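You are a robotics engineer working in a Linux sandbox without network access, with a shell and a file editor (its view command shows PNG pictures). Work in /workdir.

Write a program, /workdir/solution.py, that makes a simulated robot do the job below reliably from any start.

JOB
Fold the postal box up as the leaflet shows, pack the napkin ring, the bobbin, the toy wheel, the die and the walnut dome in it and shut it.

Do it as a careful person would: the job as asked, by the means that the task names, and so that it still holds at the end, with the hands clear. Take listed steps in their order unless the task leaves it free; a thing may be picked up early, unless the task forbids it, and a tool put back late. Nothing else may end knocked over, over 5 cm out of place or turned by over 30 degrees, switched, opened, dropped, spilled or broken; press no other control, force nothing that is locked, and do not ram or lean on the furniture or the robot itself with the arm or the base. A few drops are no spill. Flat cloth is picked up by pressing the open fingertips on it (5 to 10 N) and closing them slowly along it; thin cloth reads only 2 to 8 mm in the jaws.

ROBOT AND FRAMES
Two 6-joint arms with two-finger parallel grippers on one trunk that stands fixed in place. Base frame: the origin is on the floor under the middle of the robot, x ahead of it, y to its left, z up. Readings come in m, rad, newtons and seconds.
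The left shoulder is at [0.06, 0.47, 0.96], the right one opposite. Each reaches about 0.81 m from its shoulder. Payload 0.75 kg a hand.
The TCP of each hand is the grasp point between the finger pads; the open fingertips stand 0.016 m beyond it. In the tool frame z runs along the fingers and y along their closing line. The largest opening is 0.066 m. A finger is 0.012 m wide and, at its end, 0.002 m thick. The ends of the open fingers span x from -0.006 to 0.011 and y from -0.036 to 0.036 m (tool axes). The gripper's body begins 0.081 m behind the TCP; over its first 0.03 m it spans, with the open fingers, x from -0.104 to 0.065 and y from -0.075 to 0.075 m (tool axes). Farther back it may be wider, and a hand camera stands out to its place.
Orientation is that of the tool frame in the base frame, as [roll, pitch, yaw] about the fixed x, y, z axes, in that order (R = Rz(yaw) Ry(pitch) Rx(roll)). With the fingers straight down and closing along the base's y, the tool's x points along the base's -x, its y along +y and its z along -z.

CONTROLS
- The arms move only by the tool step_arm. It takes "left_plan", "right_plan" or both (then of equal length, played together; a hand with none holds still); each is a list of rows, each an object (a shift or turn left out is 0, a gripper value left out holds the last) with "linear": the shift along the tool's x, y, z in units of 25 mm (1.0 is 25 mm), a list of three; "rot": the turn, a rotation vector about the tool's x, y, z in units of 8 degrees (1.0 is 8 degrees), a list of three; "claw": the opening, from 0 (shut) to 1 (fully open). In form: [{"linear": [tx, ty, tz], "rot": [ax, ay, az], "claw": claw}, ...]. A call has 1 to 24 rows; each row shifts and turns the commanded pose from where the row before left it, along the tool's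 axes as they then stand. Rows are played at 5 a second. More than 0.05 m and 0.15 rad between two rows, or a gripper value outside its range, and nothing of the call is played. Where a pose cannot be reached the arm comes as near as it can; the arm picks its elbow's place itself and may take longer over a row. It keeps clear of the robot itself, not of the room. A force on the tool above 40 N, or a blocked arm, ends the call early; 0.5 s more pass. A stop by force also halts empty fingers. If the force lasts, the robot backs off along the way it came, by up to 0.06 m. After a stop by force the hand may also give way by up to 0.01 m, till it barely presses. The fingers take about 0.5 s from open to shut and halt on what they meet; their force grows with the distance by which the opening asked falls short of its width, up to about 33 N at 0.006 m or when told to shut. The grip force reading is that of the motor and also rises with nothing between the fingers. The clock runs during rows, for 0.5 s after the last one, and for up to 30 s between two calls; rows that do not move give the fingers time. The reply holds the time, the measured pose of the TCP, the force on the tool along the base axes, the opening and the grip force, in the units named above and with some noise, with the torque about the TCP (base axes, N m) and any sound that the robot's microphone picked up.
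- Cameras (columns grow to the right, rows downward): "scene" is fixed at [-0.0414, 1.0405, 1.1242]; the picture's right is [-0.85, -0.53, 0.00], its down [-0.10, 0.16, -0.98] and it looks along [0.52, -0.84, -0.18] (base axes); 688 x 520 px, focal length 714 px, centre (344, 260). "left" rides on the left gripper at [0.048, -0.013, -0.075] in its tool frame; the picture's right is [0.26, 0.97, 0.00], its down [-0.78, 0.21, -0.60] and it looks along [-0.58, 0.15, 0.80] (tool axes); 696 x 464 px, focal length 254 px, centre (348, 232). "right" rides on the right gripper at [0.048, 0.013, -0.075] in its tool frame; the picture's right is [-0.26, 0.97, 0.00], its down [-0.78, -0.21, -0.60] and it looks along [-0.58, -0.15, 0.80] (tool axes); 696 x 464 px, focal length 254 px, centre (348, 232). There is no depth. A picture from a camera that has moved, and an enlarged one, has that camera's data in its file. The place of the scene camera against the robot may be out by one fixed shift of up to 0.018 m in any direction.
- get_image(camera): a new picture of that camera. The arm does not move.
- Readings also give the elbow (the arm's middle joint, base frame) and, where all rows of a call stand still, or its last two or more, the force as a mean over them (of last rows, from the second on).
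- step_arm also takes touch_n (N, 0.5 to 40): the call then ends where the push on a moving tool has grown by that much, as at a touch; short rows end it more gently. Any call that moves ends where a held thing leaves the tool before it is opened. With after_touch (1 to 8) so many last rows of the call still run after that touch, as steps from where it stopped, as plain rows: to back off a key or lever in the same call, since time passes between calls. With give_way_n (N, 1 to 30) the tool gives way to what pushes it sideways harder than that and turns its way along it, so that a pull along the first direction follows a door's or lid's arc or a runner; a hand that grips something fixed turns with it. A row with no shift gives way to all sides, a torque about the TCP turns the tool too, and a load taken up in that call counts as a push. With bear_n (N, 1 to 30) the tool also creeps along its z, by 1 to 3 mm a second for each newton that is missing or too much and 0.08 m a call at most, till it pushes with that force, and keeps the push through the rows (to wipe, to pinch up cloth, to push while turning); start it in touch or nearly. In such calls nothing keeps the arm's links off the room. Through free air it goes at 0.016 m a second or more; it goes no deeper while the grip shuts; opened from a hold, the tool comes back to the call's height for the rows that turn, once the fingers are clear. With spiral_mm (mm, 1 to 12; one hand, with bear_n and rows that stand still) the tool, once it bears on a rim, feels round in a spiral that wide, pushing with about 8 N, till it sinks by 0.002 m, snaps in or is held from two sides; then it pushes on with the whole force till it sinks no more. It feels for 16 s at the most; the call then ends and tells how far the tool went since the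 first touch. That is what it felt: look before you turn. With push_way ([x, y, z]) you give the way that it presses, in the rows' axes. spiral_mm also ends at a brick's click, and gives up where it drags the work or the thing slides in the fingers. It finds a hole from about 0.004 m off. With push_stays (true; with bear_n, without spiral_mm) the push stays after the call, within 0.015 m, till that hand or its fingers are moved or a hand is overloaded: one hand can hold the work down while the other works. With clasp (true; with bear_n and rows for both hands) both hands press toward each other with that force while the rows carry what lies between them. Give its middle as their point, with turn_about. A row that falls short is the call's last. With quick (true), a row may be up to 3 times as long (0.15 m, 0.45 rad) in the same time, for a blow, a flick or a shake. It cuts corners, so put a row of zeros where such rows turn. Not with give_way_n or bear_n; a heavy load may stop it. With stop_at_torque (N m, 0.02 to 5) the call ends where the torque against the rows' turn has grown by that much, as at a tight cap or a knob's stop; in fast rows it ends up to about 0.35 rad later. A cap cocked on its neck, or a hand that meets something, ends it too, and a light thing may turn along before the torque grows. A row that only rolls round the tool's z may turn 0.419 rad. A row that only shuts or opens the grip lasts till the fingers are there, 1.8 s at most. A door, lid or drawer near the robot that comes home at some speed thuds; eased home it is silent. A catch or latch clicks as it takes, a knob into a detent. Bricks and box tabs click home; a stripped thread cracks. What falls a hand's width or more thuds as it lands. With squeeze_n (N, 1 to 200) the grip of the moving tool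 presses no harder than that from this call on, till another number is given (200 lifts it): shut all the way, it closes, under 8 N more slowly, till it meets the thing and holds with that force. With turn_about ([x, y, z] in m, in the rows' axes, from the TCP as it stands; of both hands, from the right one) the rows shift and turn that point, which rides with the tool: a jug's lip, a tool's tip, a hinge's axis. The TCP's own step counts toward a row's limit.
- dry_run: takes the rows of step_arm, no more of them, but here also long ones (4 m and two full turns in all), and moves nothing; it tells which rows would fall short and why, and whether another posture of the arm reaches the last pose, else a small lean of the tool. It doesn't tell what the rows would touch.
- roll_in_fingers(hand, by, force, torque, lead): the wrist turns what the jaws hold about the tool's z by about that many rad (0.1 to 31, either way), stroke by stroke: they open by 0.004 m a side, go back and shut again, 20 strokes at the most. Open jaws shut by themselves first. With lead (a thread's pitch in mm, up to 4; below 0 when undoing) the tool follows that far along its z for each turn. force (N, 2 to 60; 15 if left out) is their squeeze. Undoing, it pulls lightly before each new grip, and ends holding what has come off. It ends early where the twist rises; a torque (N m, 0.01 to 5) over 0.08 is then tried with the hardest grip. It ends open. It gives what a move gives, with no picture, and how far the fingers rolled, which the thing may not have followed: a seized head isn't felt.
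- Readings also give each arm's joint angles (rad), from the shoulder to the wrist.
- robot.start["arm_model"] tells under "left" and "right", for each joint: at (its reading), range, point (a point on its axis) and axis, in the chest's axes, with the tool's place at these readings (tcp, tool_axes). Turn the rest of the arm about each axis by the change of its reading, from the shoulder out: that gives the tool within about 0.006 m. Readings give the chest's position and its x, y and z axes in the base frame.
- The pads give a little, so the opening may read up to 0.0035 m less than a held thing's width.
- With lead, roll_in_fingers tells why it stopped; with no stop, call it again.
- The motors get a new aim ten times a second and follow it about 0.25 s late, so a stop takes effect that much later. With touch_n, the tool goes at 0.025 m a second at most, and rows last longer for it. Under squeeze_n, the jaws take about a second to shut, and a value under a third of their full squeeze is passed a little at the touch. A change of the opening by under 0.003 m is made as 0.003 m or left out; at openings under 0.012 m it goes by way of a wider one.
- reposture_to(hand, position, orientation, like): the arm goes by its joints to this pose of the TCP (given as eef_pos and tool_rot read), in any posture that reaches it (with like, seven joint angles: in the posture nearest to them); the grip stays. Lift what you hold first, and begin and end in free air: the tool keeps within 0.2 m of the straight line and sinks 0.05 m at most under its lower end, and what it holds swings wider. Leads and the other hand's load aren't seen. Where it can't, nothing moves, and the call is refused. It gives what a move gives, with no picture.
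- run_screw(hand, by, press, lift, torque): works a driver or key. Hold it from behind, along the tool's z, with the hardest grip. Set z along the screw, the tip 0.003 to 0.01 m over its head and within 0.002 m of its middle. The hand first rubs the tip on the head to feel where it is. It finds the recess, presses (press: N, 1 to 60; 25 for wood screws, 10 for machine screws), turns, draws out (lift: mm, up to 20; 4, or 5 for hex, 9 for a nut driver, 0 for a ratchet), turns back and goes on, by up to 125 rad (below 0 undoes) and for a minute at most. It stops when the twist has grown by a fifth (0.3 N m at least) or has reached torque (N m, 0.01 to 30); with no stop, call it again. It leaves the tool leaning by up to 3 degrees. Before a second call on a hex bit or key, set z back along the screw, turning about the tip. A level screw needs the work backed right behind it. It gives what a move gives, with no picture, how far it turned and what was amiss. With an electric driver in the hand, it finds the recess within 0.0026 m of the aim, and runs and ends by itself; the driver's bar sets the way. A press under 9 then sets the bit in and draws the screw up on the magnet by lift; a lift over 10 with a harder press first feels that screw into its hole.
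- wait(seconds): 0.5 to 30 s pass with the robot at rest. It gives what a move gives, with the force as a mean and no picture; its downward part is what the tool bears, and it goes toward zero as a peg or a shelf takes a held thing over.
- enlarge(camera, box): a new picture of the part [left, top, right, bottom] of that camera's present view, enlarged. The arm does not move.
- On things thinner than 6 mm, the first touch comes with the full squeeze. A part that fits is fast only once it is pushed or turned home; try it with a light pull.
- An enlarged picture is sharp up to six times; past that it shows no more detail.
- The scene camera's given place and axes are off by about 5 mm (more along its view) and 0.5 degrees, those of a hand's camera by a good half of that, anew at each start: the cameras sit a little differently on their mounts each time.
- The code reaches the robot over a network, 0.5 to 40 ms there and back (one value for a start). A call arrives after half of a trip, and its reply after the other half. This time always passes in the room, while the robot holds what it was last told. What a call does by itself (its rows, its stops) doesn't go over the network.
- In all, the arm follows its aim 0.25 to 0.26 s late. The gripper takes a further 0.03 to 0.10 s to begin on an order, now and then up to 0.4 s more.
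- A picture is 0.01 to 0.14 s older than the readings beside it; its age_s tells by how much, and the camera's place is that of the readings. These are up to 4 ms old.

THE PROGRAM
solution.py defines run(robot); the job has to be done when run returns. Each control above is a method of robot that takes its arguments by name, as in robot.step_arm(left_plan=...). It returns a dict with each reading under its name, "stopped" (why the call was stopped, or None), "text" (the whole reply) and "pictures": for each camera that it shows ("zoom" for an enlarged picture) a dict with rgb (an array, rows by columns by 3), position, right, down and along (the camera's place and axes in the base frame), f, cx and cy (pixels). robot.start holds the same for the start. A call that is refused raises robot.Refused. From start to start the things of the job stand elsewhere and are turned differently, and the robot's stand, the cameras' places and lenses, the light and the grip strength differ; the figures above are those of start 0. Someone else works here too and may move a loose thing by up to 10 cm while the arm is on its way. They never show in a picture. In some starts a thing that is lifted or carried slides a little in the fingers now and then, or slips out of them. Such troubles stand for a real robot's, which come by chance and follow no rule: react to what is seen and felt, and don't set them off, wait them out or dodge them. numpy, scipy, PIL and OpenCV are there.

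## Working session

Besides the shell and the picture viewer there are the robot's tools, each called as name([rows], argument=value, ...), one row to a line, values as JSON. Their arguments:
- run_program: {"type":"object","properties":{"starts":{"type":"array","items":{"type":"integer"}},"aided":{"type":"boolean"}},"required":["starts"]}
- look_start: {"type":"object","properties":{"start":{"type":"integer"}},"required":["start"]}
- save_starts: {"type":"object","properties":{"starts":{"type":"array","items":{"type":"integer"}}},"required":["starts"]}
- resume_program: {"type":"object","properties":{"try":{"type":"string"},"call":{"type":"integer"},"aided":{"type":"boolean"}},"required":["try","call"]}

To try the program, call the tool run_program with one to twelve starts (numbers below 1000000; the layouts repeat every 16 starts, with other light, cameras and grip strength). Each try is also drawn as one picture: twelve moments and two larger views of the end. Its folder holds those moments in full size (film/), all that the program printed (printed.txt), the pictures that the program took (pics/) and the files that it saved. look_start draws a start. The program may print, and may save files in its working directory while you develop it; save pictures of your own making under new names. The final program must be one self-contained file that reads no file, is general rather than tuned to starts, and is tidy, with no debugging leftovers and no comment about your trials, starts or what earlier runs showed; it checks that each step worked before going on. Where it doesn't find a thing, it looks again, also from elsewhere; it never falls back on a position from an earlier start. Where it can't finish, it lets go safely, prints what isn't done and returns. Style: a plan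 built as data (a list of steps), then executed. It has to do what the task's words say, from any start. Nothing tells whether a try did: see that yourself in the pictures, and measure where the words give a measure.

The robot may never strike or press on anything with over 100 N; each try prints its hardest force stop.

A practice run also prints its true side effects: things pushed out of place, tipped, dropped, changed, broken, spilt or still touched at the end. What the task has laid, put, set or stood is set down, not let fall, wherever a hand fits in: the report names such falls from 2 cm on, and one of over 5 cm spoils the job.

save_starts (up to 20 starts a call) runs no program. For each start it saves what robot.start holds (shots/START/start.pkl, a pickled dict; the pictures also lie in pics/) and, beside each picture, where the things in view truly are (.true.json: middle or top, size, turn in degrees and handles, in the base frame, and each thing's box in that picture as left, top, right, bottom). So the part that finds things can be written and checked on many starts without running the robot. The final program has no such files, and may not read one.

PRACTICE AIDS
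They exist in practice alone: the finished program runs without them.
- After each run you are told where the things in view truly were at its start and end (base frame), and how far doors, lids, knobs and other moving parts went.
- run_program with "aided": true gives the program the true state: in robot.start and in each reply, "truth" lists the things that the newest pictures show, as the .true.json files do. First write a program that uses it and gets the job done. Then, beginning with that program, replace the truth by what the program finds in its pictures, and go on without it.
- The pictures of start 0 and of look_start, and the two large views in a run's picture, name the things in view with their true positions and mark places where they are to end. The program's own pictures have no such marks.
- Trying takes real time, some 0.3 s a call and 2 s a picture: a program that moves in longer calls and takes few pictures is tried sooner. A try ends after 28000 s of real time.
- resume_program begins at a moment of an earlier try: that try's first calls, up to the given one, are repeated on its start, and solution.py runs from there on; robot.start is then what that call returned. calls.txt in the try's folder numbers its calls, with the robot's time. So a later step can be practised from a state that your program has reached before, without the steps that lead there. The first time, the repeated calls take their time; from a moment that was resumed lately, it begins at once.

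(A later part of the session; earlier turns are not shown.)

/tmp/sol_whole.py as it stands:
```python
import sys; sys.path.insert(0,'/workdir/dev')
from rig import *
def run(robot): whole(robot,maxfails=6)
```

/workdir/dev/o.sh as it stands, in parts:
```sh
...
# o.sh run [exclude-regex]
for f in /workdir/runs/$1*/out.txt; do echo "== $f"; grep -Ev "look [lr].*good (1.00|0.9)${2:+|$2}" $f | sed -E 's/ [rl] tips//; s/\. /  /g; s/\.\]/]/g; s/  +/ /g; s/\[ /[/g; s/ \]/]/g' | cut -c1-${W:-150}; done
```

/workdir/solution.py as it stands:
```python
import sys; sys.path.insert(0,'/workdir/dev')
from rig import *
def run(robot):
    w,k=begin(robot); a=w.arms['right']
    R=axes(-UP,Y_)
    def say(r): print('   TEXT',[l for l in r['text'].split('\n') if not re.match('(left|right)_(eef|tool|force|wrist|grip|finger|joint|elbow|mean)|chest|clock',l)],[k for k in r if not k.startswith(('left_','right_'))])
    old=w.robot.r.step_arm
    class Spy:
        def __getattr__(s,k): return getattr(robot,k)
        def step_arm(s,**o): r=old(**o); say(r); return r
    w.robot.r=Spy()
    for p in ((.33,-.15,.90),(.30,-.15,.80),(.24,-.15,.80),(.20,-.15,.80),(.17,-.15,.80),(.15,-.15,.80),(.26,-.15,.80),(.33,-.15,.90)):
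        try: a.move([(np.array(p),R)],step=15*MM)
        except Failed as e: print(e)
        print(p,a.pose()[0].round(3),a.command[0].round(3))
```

```bash
cd /workdir; cp /tmp/sol_whole.py solution.py; awk '/MARK 377/,/MARK 531/' runs/091_start1/out.txt | grep -E "pry|roll|down|T [0-9]+" | sed -E 's/  +/ /g; s/ [rl] tips//; s/\. / /g; s/\.\]/]/g; s/\[ /[/g' | cut -c1-120 | head -60
```

```text
 386 down: [177.2 -0.7 -1.3] [114.3 -0.6 1.2] lag [-0.2 0.4 1.2] F [1 -0 30] w 62.9/62.9 sq 0
 388 pry 1 61.7: [176 -0.4 2.8] [114.6 -0.4 1.4] lag [0.2 0.1 1.1] F [6 -9 26] w 61.4/51.9 sq 14
 389 pry 9 60.7: [173.1 1.3 11.2] [113.1 1.1 2 ] lag [1.6 -1.4 0.8] F [6 -1 22] w 60.7/51.9 sq 14
 390 pry 18 59.3: [169.5 1.3 19.8] [112.8 1.2 1.7] lag [1.7 -1.4 1.4] F [5 7 27] w 59.5/51.9 sq 12
 391 pry 27 57.5: [164.9 0.9 27.7] [112.9 0.8 1.8] lag [1.3 -1 1.5] F [5 8 27] w 58.1/48.8 sq 9
 392 pry 34 56.1: [159.8 0.9 33.3] [112.7 0.7 1.9] lag [1.5 -1 1.6] F [4 9 27] w 56.6/48.8 sq 4
 T 397 {inner wall: -1, wall top: 12}
 407 down: [176.1 0.6 -1.6] [114.5 0.4 0.9] lag [-0.6 0.2 1.5] F [2 -3 24] w 61.7/61.7 sq 0
 409 pry 1 60.6: [175 0.7 2.6] [114.3 0.5 1.1] lag [0.2 0.1 1.4] F [7 -3 29] w 60.7/50.4 sq 12
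 410 pry 9 59.7: [173 1.2 10.1] [113.8 0.9 1.3] lag [0.5 -0.3 1.6] F [7 -4 22] w 59.8/50.4 sq 12
 411 pry 18 58.0: [168.9 1.3 18.9] [113.5 1 1.3] lag [0.9 -0.4 1.8] F [6 1 27] w 58.1/50.4 sq 10
 412 pry 27 55.7: [163.5 1.2 26.4] [113.1 1 1.5] lag [1 -0.3 1.9] F [7 4 27] w 56.2/47.3 sq 4
 413 pry 34 53.8: [157.5 1.1 31.6] [112.7 0.9 1.5] lag [1.7 -0.2 2.1] F [7 2 29] w 54.0/47.3 sq 4
 T 417 {wall top: 20}
 426 down: [173.8 2 -2 ] [112 1.6 0.5] lag [-1 -0.1 1.9] F [2 -3 27] w 61.9/61.9 sq 0
 428 pry 1 60.5: [172.2 2.1 2.5] [111.5 1.6 0.8] lag [0.4 -0.1 1.6] F [8 -2 23] w 60.7/50.3 sq 10
 429 pry 9 59.0: [169.2 2.7 10 ] [110.9 2.2 1.2] lag [0.9 -0.6 1.6] F [6 1 19] w 59.0/50.3 sq 9
 430 pry 18 56.1: [164.6 2.6 18.1] [110.6 2.1 1.1] lag [0.9 -0.6 2 ] F [5 2 26] w 56.6/47.2 sq 6
 431 pry 27 53.0: [158.5 2.7 24.9] [110.2 2.3 1.2] lag [1 -0.7 2.1] F [4 4 28] w 53.8/44.1 sq 3
 432 roll 32 93 35.3: [159.4 2.4 24.1] [125.8 2.2 1.7] lag [-15.1 -0.2 0.4] F [8 10 22] w 40.3/35.3 sq 9
 T 438 {inner wall: 0, wall top: 24, right back ear: 80, left back ear: 78, box: (0.349, -0.056, 42.0, 0)}
 T 451 {box: (0.38, -0.032, 44.0, 0)}
 463 down: [173.2 0.9 -2 ] [110.2 0.5 0.6] lag [-1 -0.3 1.9] F [1 -3 16] w 63.1/61.2 sq 1
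 465 pry 3 60.3: [170.3 1 4.5] [110 0.5 0.6] lag [0.1 -0.3 1.8] F [6 -0 19] w 60.5/50.1 sq 7
 466 pry 15 56.5: [165.4 1.2 15.3] [109.7 0.7 0.8] lag [-0.2 -0.5 2.1] F [6 1 28] w 57.6/50.1 sq 7
 467 roll 25 81 42.0: [161.8 1.2 21.3] [120 1.3 0.8] lag [-11.2 -0.7 1.5] F [6 4 26] w 46.6/42.0 sq 8
 468 roll 34 108 27.5: [152 0.4 24.1] [118.9 -0 1.4] lag [-13.6 0.4 -1.2] F [10 7 24] w 40.1/27.5 sq 11
 T 474 {inner wall: 1, wall top: 26, box: (0.356, -0.047, 42.0, 0)}
 T 476 {left front ear: 78}
 T 490 {right front ear: 79, wall top: 24, box: (0.313, -0.146, 38.0, 0)}
 501 down: [111 -0.1 1.7] [172 0.3 -0.6] lag [-0.9 -0.2 0.7] F [13 2 26] w 61.0/61.4 sq 0
 503 pry 3 59.1: [110.8 -0.2 1.8] [170 0.1 5.3] lag [0.1 -0 0.8] F [16 0 28] w 59.3/49.2 sq 6
 504 pry 15 55.4: [109.9 -0.2 1.9] [163.2 -0.2 16.1] lag [1.3 0.1 1 ] F [15 2 26] w 55.2/49.2 sq 7
 505 roll 28 81 42.6: [111 -0.1 2.5] [151.2 -0.7 23.9] lag [-0.9 0.3 0.3] F [10 1 15] w 45.6/42.6 sq 5
 506 roll 41 108 30.3: [109.1 -0.9 5.2] [136.9 -0.8 29.9] lag [-0.2 0.6 -3.4] F [8 -1 23] w 37.2/30.3 sq 12
 T 512 {right front ear: 77, wall top: 35, box: (0.298, -0.156, 37.0, 0)}
 521 down: [106.2 -0.9 2 ] [171.7 -0.7 -0.2] lag [-1 -0.1 0.3] F [6 1 20] w 65.5/64.3 sq 0
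 522 roll 13 63 51.3: [106 -0.8 2.6] [156.3 -0.5 14.7] lag [0.4 -0.1 0.4] F [6 0 19] w 51.8/51.3 sq 0
 523 roll 29 89 42.1: [105.8 -0.6 2.6] [141 -0.8 22.1] lag [1.4 -0.1 1.5] F [6 -0 16] w 40.3/42.1 sq 0
 524 roll 44 115 30.1: [105.4 -0.2 3.2] [124.8 -0.1 21.9] lag [2 -0.7 2.1] F [8 -0 18] w 26.9/30.1 sq 0
 525 roll 44 135 17.8: [105.8 -0.2 3.4] [118.2 -0.2 15.5] lag [0.9 -0.6 0.9] F [3 -1 20] w 17.3/17.8 sq 0
 T 531 {right front ear: 81, wall top: 65, left front ear: 80}
```

```bash
cd /workdir; wc -l src/*.py dev/*.py; cat src/d_arm.py
```

```text
    90 src/a_math.py
    95 src/b_card.py
   238 src/c_vision.py
   266 src/d_arm.py
   140 src/e_space.py
   305 src/f_world.py
   158 src/g_survey.py
   161 src/h_things.py
   257 src/i_fold.py
   509 src/j_two.py
   193 src/k_items.py
   319 src/l_plan.py
    81 src/m_run.py
    73 dev/base.py
    17 dev/cal1.py
    34 dev/cal2.py
    21 dev/cal3.py
   141 dev/card.py
    46 dev/dry.py
     5 dev/ed.py
    29 dev/env1.py
    68 dev/exp.py
     6 dev/fake.py
    54 dev/fing1.py
     7 dev/fl.py
     9 dev/gap.py
    44 dev/geo1.py
    13 dev/geo2.py
    23 dev/geo3.py
    26 dev/id.py
    26 dev/id2.py
     7 dev/id3.py
    18 dev/jl.py
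     7 dev/jl2.py
     8 dev/lg.py
     8 dev/lib.py
    13 dev/mont.py
    15 dev/mount.py
    12 dev/plot.py
   132 dev/prim.py
    31 dev/prim2.py
    82 dev/prim3.py
   100 dev/prim4.py
    57 dev/prim5.py
    33 dev/prim6.py
   138 dev/prim7.py
   133 dev/prim8.py
    27 dev/recal.py
    20 dev/reg.py
    15 dev/reg2.py
   113 dev/rig.py
     9 dev/sc2.py
    45 dev/selfcol.py
    33 dev/shots.py
    17 dev/stand.py
     9 dev/views.py
    26 dev/vis.py
  4562 total


# ---------------------------------------------------------------- the arms

JOINTS = [0, 1, 3, 4, 5, 6]     # the six real joints among the seven readings
STIFFNESS = np.array([140, 265, 250, 55, 170, 24])              # N m / rad
DRAG = np.array([2, 20, 7, 3, 5, 3]) * 1e-3                     # lag of a joint that moves on, rad
PRESSED_DRAG = np.array([2, 10, 5, 3, 5, 3]) * 1e-3             # the same while a press takes the arm's weight
PRESSED_BIAS = np.array([0, 16, -6, 0, 0, 0]) * 1e-3
OPEN = 0.066                    # largest opening
TIP = np.array([2.75, 0, 16]) * MM                              # between the fingertips, tool frame


def shoulder(hand):
    return np.array([0.06, 0.47 if hand == "left" else -0.47, 0.96])


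def forward(hand, q):
    """TCP, tool axes and Jacobian at these joint angles."""
    s = -1 if hand == "left" else 1
    p, R, points, spin = shoulder(hand), np.eye(3), [], []
    links = ((0, 0, 0), (0.06, 0, 0.3), (0, 0, 0.3), (0, 0, 0), (0, 0, 0), (0, 0, 0.2))
    for angle, axis, link in zip(q, (s * UP, Y_, Y_, s * UP, Y_, s * UP), links):
        points.append(p)
        spin.append(R @ axis)
        R = R @ turn(axis * angle)
        p = p + R @ link
    return p, R, np.vstack([np.cross(spin, p - np.array(points)).T, np.array(spin).T])


def inverse(hand, p, R):
    """Joint angles (elbow up, wrist bent down) for tool poses; NaN where they are out of reach."""
    s = -1 if hand == "left" else 1
    w = p - 0.2 * R[..., 2] - shoulder(hand)
    r = np.hypot(w[..., 0], w[..., 1])
    far, upper, bend = np.hypot(r, w[..., 2]), np.hypot(0.06, 0.3), np.arctan2(0.06, 0.3)
    with np.errstate(invalid="ignore"):
        lift = np.arctan2(r, w[..., 2]) - np.arccos((upper ** 2 + far ** 2 - 0.09) / (2 * upper * far)) - bend
        elbow = np.pi - np.arccos((upper ** 2 + 0.09 - far ** 2) / (0.6 * upper)) + bend
    waist = np.arctan2(w[..., 1], w[..., 0])
    cw, sw, ce, se = np.cos(waist), np.sin(waist), np.cos(lift + elbow), np.sin(lift + elbow)
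    forearm = np.stack([np.stack(row, -1) for row in (
        (cw * ce, sw * ce, -se), (-sw, cw, 0 * cw), (cw * se, sw * se, ce))], -2)
    M = forearm @ R
    return np.stack([s * waist, lift, elbow, s * np.arctan2(M[..., 1, 2], M[..., 0, 2]),
                     np.arccos(np.clip(M[..., 2, 2], -1, 1)), s * np.arctan2(M[..., 2, 1], -M[..., 2, 0])], -1)


def force_of(J, lag):
    """The force that a lag of the three big joints stands for."""
    return np.linalg.solve(J[:3, :3].T, (STIFFNESS * lag)[:3])


class Arm:
    """One arm: its readings, its calibration, and moves that allow for its joints' friction."""

    def __init__(self, robot, hand, errors):
        self.robot, self.hand = robot, hand
        self.errors = errors    # joint offsets, tool shift, base shift, and what is left over near here
        self.clicked = False
        self.read(robot.start)
        sag = self.q[[1, 2, 4]].sum() - np.pi                   # the hand starts out told to point straight down
        self.command = forward(hand, (self.q - sag * np.array([0, 0.65, 0.3, 0, 0.05, 0])) * [1, 1, 1, 0, 1, 1])[:2]
        self.goal = self.q.copy()
        self.opening = OPEN
        self.sense = np.zeros(6)                                # the way that each joint last moved
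        self.bias = np.array([0, -18, 0, 0, 0, 0]) * 1e-3       # lag that is left in free air
        self.trim = np.zeros(6)                                 # lag that is left under a press
        self.boost = 0.0                                        # force that a press has fallen short by
        self.travel = 0.0
        self.eased = 0                                          # how often a pinning press was too hard and was eased
        self.mount = nominal_mount(hand)
        self.load = None                                        # the name and the width of what it carries
        self.other = None                                       # the other arm
        self.view = None                                        # a view with the open fingers in it

    def read(self, reply):
        h = self.hand
        R = Rotation.from_euler("xyz", reply[h + "_tool_rot"]).as_matrix()
        self.q = inverse(h, np.array(reply[h + "_eef_pos"]), R)
        joints = np.array(reply[h + "_joint angles"])[JOINTS]
        if not np.abs(self.q - joints).max() < 0.02:
            self.q = joints
        self.force = np.array(reply.get(h + "_mean force", reply[h + "_force"]))
        self.torque = np.array(reply[h + "_wrist_torque"])
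        self.width = reply[h + "_grip_width"]
        self.squeeze = reply[h + "_finger_force"]
        self.clicked |= bool(re.search("heard:.*click", reply["text"]))

    def pose(self, q=None):
        """Best estimate of the true TCP and tool axes."""
        e = self.errors
        p, R, _ = forward(self.hand, (self.q if q is None else q) + e[:6])
        return p + R @ e[6:9] + e[9:12] + e[12:15], turn(e[15:18]) @ R

    def tip(self, finger=0):
        """Where a fingertip (1 or -1 along the tool's y), or the point between them, is."""
        p, R = self.pose()
        return p + R @ (TIP + Y_ * finger * self.width / 2)

    def joints_for(self, p, R):
        e = self.errors
        R = turn(-e[15:18]) @ R
        return inverse(self.hand, p - R @ e[6:9] - e[9:12] - e[12:15], R) - e[:6]

    def rows(self, q, opening, force=0.0, finger=0, shove=np.zeros(3)):
        """Rows that lead on to these joint angles, with what friction and a press on a fingertip ask for."""
        change = q - self.goal
        self.sense = np.clip(self.sense + change / 0.002, -1, 1)
        self.travel += np.abs(change).max()
        self.goal = q
        _, R, J = forward(self.hand, q)
        lever = R @ (TIP + Y_ * finger * self.width / 2)
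        aim = q + self.bias + self.trim + DRAG * self.sense
        if force:
            load = -J.T @ np.r_[UP, cross(lever, UP)] / STIFFNESS
            aim = q + self.bias + min(force / 14, 1) * PRESSED_BIAS + PRESSED_DRAG * self.sense + self.trim
            aim += load * force + load * (self.boost + force_of(J, self.trim)[2]) * [1, 1, 1, 0, 0, 0]
        aim += J.T @ np.r_[shove, cross(lever, shove)] / STIFFNESS
        return self.rows_to(*forward(self.hand, aim)[:2], opening)

    def rows_to(self, p, R, opening):
        (p0, R0), rows = self.command, []
        shift, spin = p - p0, turn_of(R0.T @ R)
        n = int(max(np.linalg.norm(shift) / 0.049, np.linalg.norm(spin) / 0.145)) + 1
        for k in range(n):
            rows.append({"linear": (R0.T @ shift / n / 0.025).tolist(), "rot": (spin / n / (8 * DEG)).tolist()})
            if opening != self.opening:
                rows[-1]["claw"] = float(np.clip((self.opening + (opening - self.opening) * (k + 1) / n) / OPEN, 0, 1))
            R0 = R0 @ turn(spin / n)
        self.command, self.opening = (p, R), opening
        return rows

    def send(self, rows, **options):
        """Play rows and give the row that they were stopped in, if any. A stop leaves both arms without their aims."""
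        reply, other = self.robot.step_arm(**{self.hand + "_plan": rows}, **options), self.other
        self.read(reply)
        other.read(reply)
        stopped, aim = reply["stopped"], other.command
        if stopped:
            self.goal, self.opening = self.q.copy(), self.width
            for arm in (self, other):
                arm.command = forward(arm.hand, arm.q)[:2]
        if self.load and (self.width < self.load[1] - 5 * MM or "left the tool" in (stopped or "")):
            name, self.load = self.load[0], None
            raise Failed(f"the {name} slipped out")
        if not stopped:
            return None
        if "left the tool" not in stopped:
            if f"({other.hand} hand)" not in stopped or other.eased > 2:
                other.goal = other.q.copy()
                raise Stopped(f"a move of the {self.hand} arm was {stopped}")
            other.eased, aim = other.eased + 1, raised(aim, 3 * MM)
        other.send(other.rows_to(*aim, other.opening))
        row = re.search(r"row (\d+)", stopped)
        return int(row[1]) if row else len(rows)

    def play(self, path, **options):
        """Go through a list of aims. Card that leaves the fingers is no reason to stay stopped."""
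        path = list(path)
        while path:
            rows, ends = [], []
            while len(ends) < len(path) and len(rows) < 19:
                rows += self.rows(*path[len(ends)])
                ends.append(len(rows))
            row = self.send(rows, **options)
            del path[:len(ends) if row is None else np.searchsorted(ends, row)]

    def line(self, poses, opening, step, spin):
        """Joint angles and openings along straight lines through poses, each (p, R) or (p, R, opening)."""
        (p0, R0), o0, path = self.pose(self.goal), self.opening, []
        for p, R, *given in poses:
            o = given[0] if given else o0 if opening is None else opening
            w = turn_of(R0.T @ R)
            n = int(max(np.linalg.norm(p - p0) / step, np.linalg.norm(w) / spin)) + 1
            for t in np.arange(1, n + 1) / n:
                q = self.joints_for(p0 + (p - p0) * t, R0 @ turn(w * t))
                if np.isnan(q).any():
                    raise Failed(f"out of the {self.hand} arm's reach")
                path.append((q, o if t == 1 else o0 + (o - o0) * t))
            p0, R0, o0 = p, R, o
        return path

    def learn(self, start):
        """After a move in free air, take the lag that is left into the joints' bias."""
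        if np.linalg.norm(self.pose(self.goal)[0] - self.pose()[0]) > 0.028:
            self.command, self.goal = forward(self.hand, self.q)[:2], self.q.copy()
            raise Failed(f"the {self.hand} arm fell short")
        moved = (np.abs(self.q - start) > 0.004) & (np.abs(self.sense) == 1)
        self.bias += np.where(moved, 0.8, 0.5) * np.clip(self.goal - self.q, -0.03, 0.03)
        self.bias = np.clip(self.bias, -0.045, 0.045)

    def move(self, poses, opening=None, step=6 * MM, spin=3 * DEG, rest=1, free=False, **options):
        """Go along straight lines through true tool poses."""
        start, path = self.q, self.line(poses, opening, step, spin)
        self.trim, self.boost = np.zeros(6), 0.0
        self.play(path + path[-1:] * rest, **options)
        if free:
            self.learn(start)

    def press(self, poses, force, finger=0, opening=None, step=6 * MM, spin=3 * DEG, shove=np.zeros(3), **options):
        """Go through poses while a fingertip bears down; what is amiss is made up for in the next call."""
        if not self.trim.any():
            self.sense[1:3] = 0
        qs, openings = zip(*self.line(poses, opening, step, spin))
        if openings[-1] != self.opening:                        # the fingers answer a row sooner than the arm
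            qs, openings = qs + qs[-1:], (self.opening,) + openings
        self.play([(q, o, force, finger, shove) for q, o in zip(qs, openings)], **options)
        self.adapt(force)

    def trace(self, poses, finger, shove, most=14.0, **options):
        """Go through poses against a load on a fingertip; what the arm is off by is made up for in the next call."""
        path = [(self.joints_for(p, R), opening, 0, finger, shove) for p, R, opening in poses]
        if np.isnan([step[0] for step in path]).any():
            raise Failed(f"out of the {self.hand} arm's reach")
        self.play(path + path[-1:], **options)
        self.trim = self.trim + 0.5 * (self.goal - self.q)
        self.trim *= min(1, most / np.linalg.norm(force_of(forward(self.hand, self.q)[2], self.trim)))

    def insist(self, pose, finger, shove, within=2 * MM, tries=3):
        """Keep at a pose till the fingertip is there."""
        for _ in range(tries):
            if np.linalg.norm(pose[0] + pose[1] @ (TIP + Y_ * finger * self.width / 2) - self.tip(finger)) < within:
                break
            self.trace([pose], finger, shove)

    def bear(self, pose, force, finger=0, shares=(0.5, 0.85, 1)):
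        """Build up a press at one pose. What the resting joints' friction holds back comes once they move."""
        for share in shares:
            self.press([pose], force * share, finger)
            self.boost = min(self.boost, 3)
            if self.force[2] > force - 2:
                break

    def adapt(self, force):
        J, miss = forward(self.hand, self.q)[2], self.goal - self.q
        miss -= np.linalg.lstsq(J, np.eye(6)[2] * (J[2] @ miss), rcond=0.01)[0]
        self.trim = np.clip(self.trim + 0.6 * miss, -0.06, 0.06)
        self.boost = np.clip(self.boost + 0.6 * (force - self.force[2]), -14, 14)

    def swing(self, postures, opening=None):
        """A move by the joints, in free air."""
        corners = np.array([self.goal, *np.atleast_2d(postures)])
        if np.isnan(corners).any():
            raise Failed(f"out of the {self.hand} arm's reach")
        start, self.trim = self.q, np.zeros(6)
        way = np.r_[0, np.cumsum((np.abs(np.diff(corners, axis=0)) * [1, 1, 1, 0.6, 0.6, 0.6]).max(1) + 1e-9)]
        n = int(way[-1] / 0.07) + 2
        at = way[-1] * (1 - np.cos(np.pi * np.r_[1:n + 1, n] / n)) / 2
        opening = self.opening if opening is None else opening
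        self.play([(np.array([np.interp(s, way, joint) for joint in corners.T]), opening) for s in at])
        self.learn(start)

    def settle(self, p, R, within=0.8 * MM, tries=3):
        """Come to rest at a pose in free air."""
        for _ in range(tries):
            self.move([(p, R)], free=True)
            now, axes_now = self.pose()
            if np.linalg.norm(now - p) < within and np.linalg.norm(turn_of(axes_now @ R.T)) < 0.7 * DEG:
                break

    def grip(self, opening, **options):
        for _ in range(2):
            if self.send([{"linear": [0, 0, 0], "claw": opening / OPEN}, {"linear": [0, 0, 0]}], **options) is None:
                break
        self.opening = opening
```

```bash
cd /workdir; cat src/a_math.py src/b_card.py
```

```text
import re
from contextlib import suppress
from copy import copy
from itertools import product

import cv2
import numpy as np
from scipy.linalg import block_diag
from scipy.optimize import least_squares, linear_sum_assignment
from scipy.spatial import cKDTree
from scipy.spatial.transform import Rotation

MM = 1e-3
DEG = np.pi / 180
X_, Y_, UP = np.eye(3)
TABLE = 0.74                    # height of the table top
HALF = 1.5 * MM                 # half the thickness of the card


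class Failed(Exception):
    """A step could not be carried out."""

    weight = 1.0                # how much of a try it uses up


class Stopped(Failed):
    """A move was stopped by a force on the tool."""

    weight = 0.5


class Moved(Failed):
    """Something is not where it was last seen, so the step has to be planned anew."""

    weight = 0.25


def cross(a, b):
    return np.array([a[1] * b[2] - a[2] * b[1], a[2] * b[0] - a[0] * b[2], a[0] * b[1] - a[1] * b[0]])


def skew(v):
    return np.array([[0, -v[2], v[1]], [v[2], 0, -v[0]], [-v[1], v[0], 0]])


def turn(v):
    """Rotation matrix of a rotation vector."""
    angle = np.sqrt(v[0] ** 2 + v[1] ** 2 + v[2] ** 2)
    if angle < 1e-12:
        return np.eye(3)
    k = skew(np.asarray(v) / angle)
    return np.eye(3) + np.sin(angle) * k + (1 - np.cos(angle)) * k @ k


def turn_of(R):
    """Rotation vector of a rotation matrix."""
    return Rotation.from_matrix(R).as_rotvec()


def unit(v):
    v = np.asarray(v, float)
    return v / np.linalg.norm(v)


def wrap(a):
    return (a + np.pi) % (2 * np.pi) - np.pi


def axes(z, y):
    """Tool orientation with the fingers along z, closing as nearly along y as can be."""
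    z = unit(z)
    y = unit(y - z * (y @ z))
    return np.column_stack([cross(y, z), y, z])


def inside(poly, pts):
    """Which of the 2D points lie in the polygon."""
    a, b = poly[None], np.roll(poly, -1, 0)[None]
    x, y = pts[:, 0, None], pts[:, 1, None]
    dy = b[..., 1] - a[..., 1]
    at = a[..., 0] + (y - a[..., 1]) * (b[..., 0] - a[..., 0]) / np.where(dy == 0, 1, dy)
    return (((a[..., 1] > y) != (b[..., 1] > y)) & (x < at)).sum(1) % 2 == 1


def remembered(store, arrays, work):
    """The result of some work, done only once for the same arrays."""
    key = hash(b"".join(np.asarray(array).tobytes() for array in arrays))
    if key not in store:
        store[key] = work()
    return store[key]


# ---------------------------------------------------------------- the blank
# Box frame: origin in the middle of the base, x towards the front wall, y towards the right side.

def make_panels():
    panels = {}

    def add(name, parent, hinge, out, outline):
        out, poly = np.array([*out, 0.0]), np.array(outline, float) * MM
        panels[name] = dict(parent=parent, at=np.array([*hinge, 0]) * MM, out=out, axis=cross(out, UP), poly=poly,
                            slab=np.array([(*corner, z) for corner in poly for z in (-HALF, HALF)]))

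    def both(half):
        return half + [(u, -v) for u, v in half[::-1]]

    def one(half, s):
        return [(u, s * v) for u, v in half]

    add("base", None, (0, 0), (1, 0), both([(86.7, 81.5), (-86.6, 81.5)]))
    for s, side in ((1, "right"), (-1, "left")):
        add(f"{side} side", "base", (0, s * 81.5), (0, s),
            one([(83, 81.5), (83, 124.5), (-83, 124.5), (-83, 81.5)], s))
        add(f"{side} front ear", f"{side} side", (83.2, s * 103.5), (1, 0),
            one([(83, 84.7), (138.4, 84.7), (138.4, 112.1), (118, 122.4), (83, 122.4)], s))
        add(f"{side} back ear", f"{side} side", (-83.2, s * 103.5), (-1, 0),
            one([(-83, 84.7), (-132.3, 84.7), (-132.3, 112.4), (-112.7, 122.5), (-83, 122.5)], s))
    add("front wall", "base", (86.7, 0), (1, 0), both([(86.7, 81.5), (92, 82.7), (129.5, 82.7)]))
    add("wall top", "front wall", (129.5, 0), (1, 0), both([(129.5, 78.8), (136.5, 78.7)]))
    add("inner wall", "wall top", (136.5, 0), (1, 0),
        both([(136.5, 78.6), (176.4, 75.8), (176.4, 62), (179.4, 60), (179.4, 29), (176.4, 27)]))
    add("back wall", "base", (-86.6, 0), (-1, 0), both([(-86.6, 81.6), (-129.7, 81.6)]))
    add("lid", "back wall", (-129.7, 0), (-1, 0), both([(-129.7, 77.5), (-292.4, 77.5)]))
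    for s, side in ((1, "right"), (-1, "left")):
        add(f"{side} lid wing", "lid", (-211, s * 77), (0, s),
            one([(-134.6, 77.5), (-136.1, 84.2), (-140.7, 91.2), (-148, 97.6), (-158.1, 104.6), (-173, 112),
                 (-270.9, 112), (-285.1, 77.5)], s))
    add("lid flap", "lid", (-292.4, 0), (-1, 0), both([(-292.4, 72.7), (-326.4, 59.9)]))
    return panels


PANELS = make_panels()
NAMES = list(PANELS)


def carried_by(name):
    """Indices of the panels that move when this one turns."""
    out = [NAMES.index(name)]
    for other, panel in PANELS.items():
        if panel["parent"] == name:
            out += carried_by(other)
    return out


def make_edge_points(step=3.5 * MM):
    """Points on the panels' outlines in the flat blank, with their outward normals and panel indices."""
    rows = []
    for k, panel in enumerate(PANELS.values()):
        poly, ahead = panel["poly"], np.roll(panel["poly"], -1, 0)
        sense = np.sign((poly[:, 0] * ahead[:, 1] - poly[:, 1] * ahead[:, 0]).sum())
        for a, b in zip(poly, ahead):
            length = np.linalg.norm(b - a)
            t, n = (b - a) / length, round((length - 2 * MM) / step)
            for j in range(n):
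                u, v = a + t * (MM + (length - 2 * MM) * (j + 0.5) / n)
                rows.append((u, v, 0, t[1] * sense, -t[0] * sense, 0, k))
    rows = np.array(rows)
    return rows[:, :3], rows[:, 3:6], rows[:, 6].astype(int)


CARRIED = {name: carried_by(name) for name in NAMES}
EDGE_AT, EDGE_OUT, EDGE_PANEL = make_edge_points()


def panel_frames(angles):
    """For each panel, the (R, t) that takes a point of the flat blank to the box frame."""
    frames = {"base": (np.eye(3), np.zeros(3))}
    for name, panel in list(PANELS.items())[1:]:
        R0, t0 = frames[panel["parent"]]
        R = turn(panel["axis"] * angles.get(name, 0.0))
        frames[name] = (R0 @ R, t0 + R0 @ (panel["at"] - R @ panel["at"]))
    return frames


def crease(name, angles):
    """A panel's crease in the box frame: middle, direction of the unfolded panel, its inner normal, axis."""
    panel = PANELS[name]
    R, t = panel_frames(angles)[panel["parent"]]
    return R @ panel["at"] + t, R @ panel["out"], R[:, 2], R @ panel["axis"]


def edge_points(angles, which=slice(None)):
    """Points on the panels' outlines in the box frame, with the outlines' outward normals and the panels' normals."""
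    Rs, ts = (np.array(part)[EDGE_PANEL[which]] for part in zip(*panel_frames(angles).values()))
    return np.einsum("nij,nj->ni", Rs, EDGE_AT[which]) + ts, np.einsum("nij,nj->ni", Rs, EDGE_OUT[which]), Rs[:, :, 2]
```

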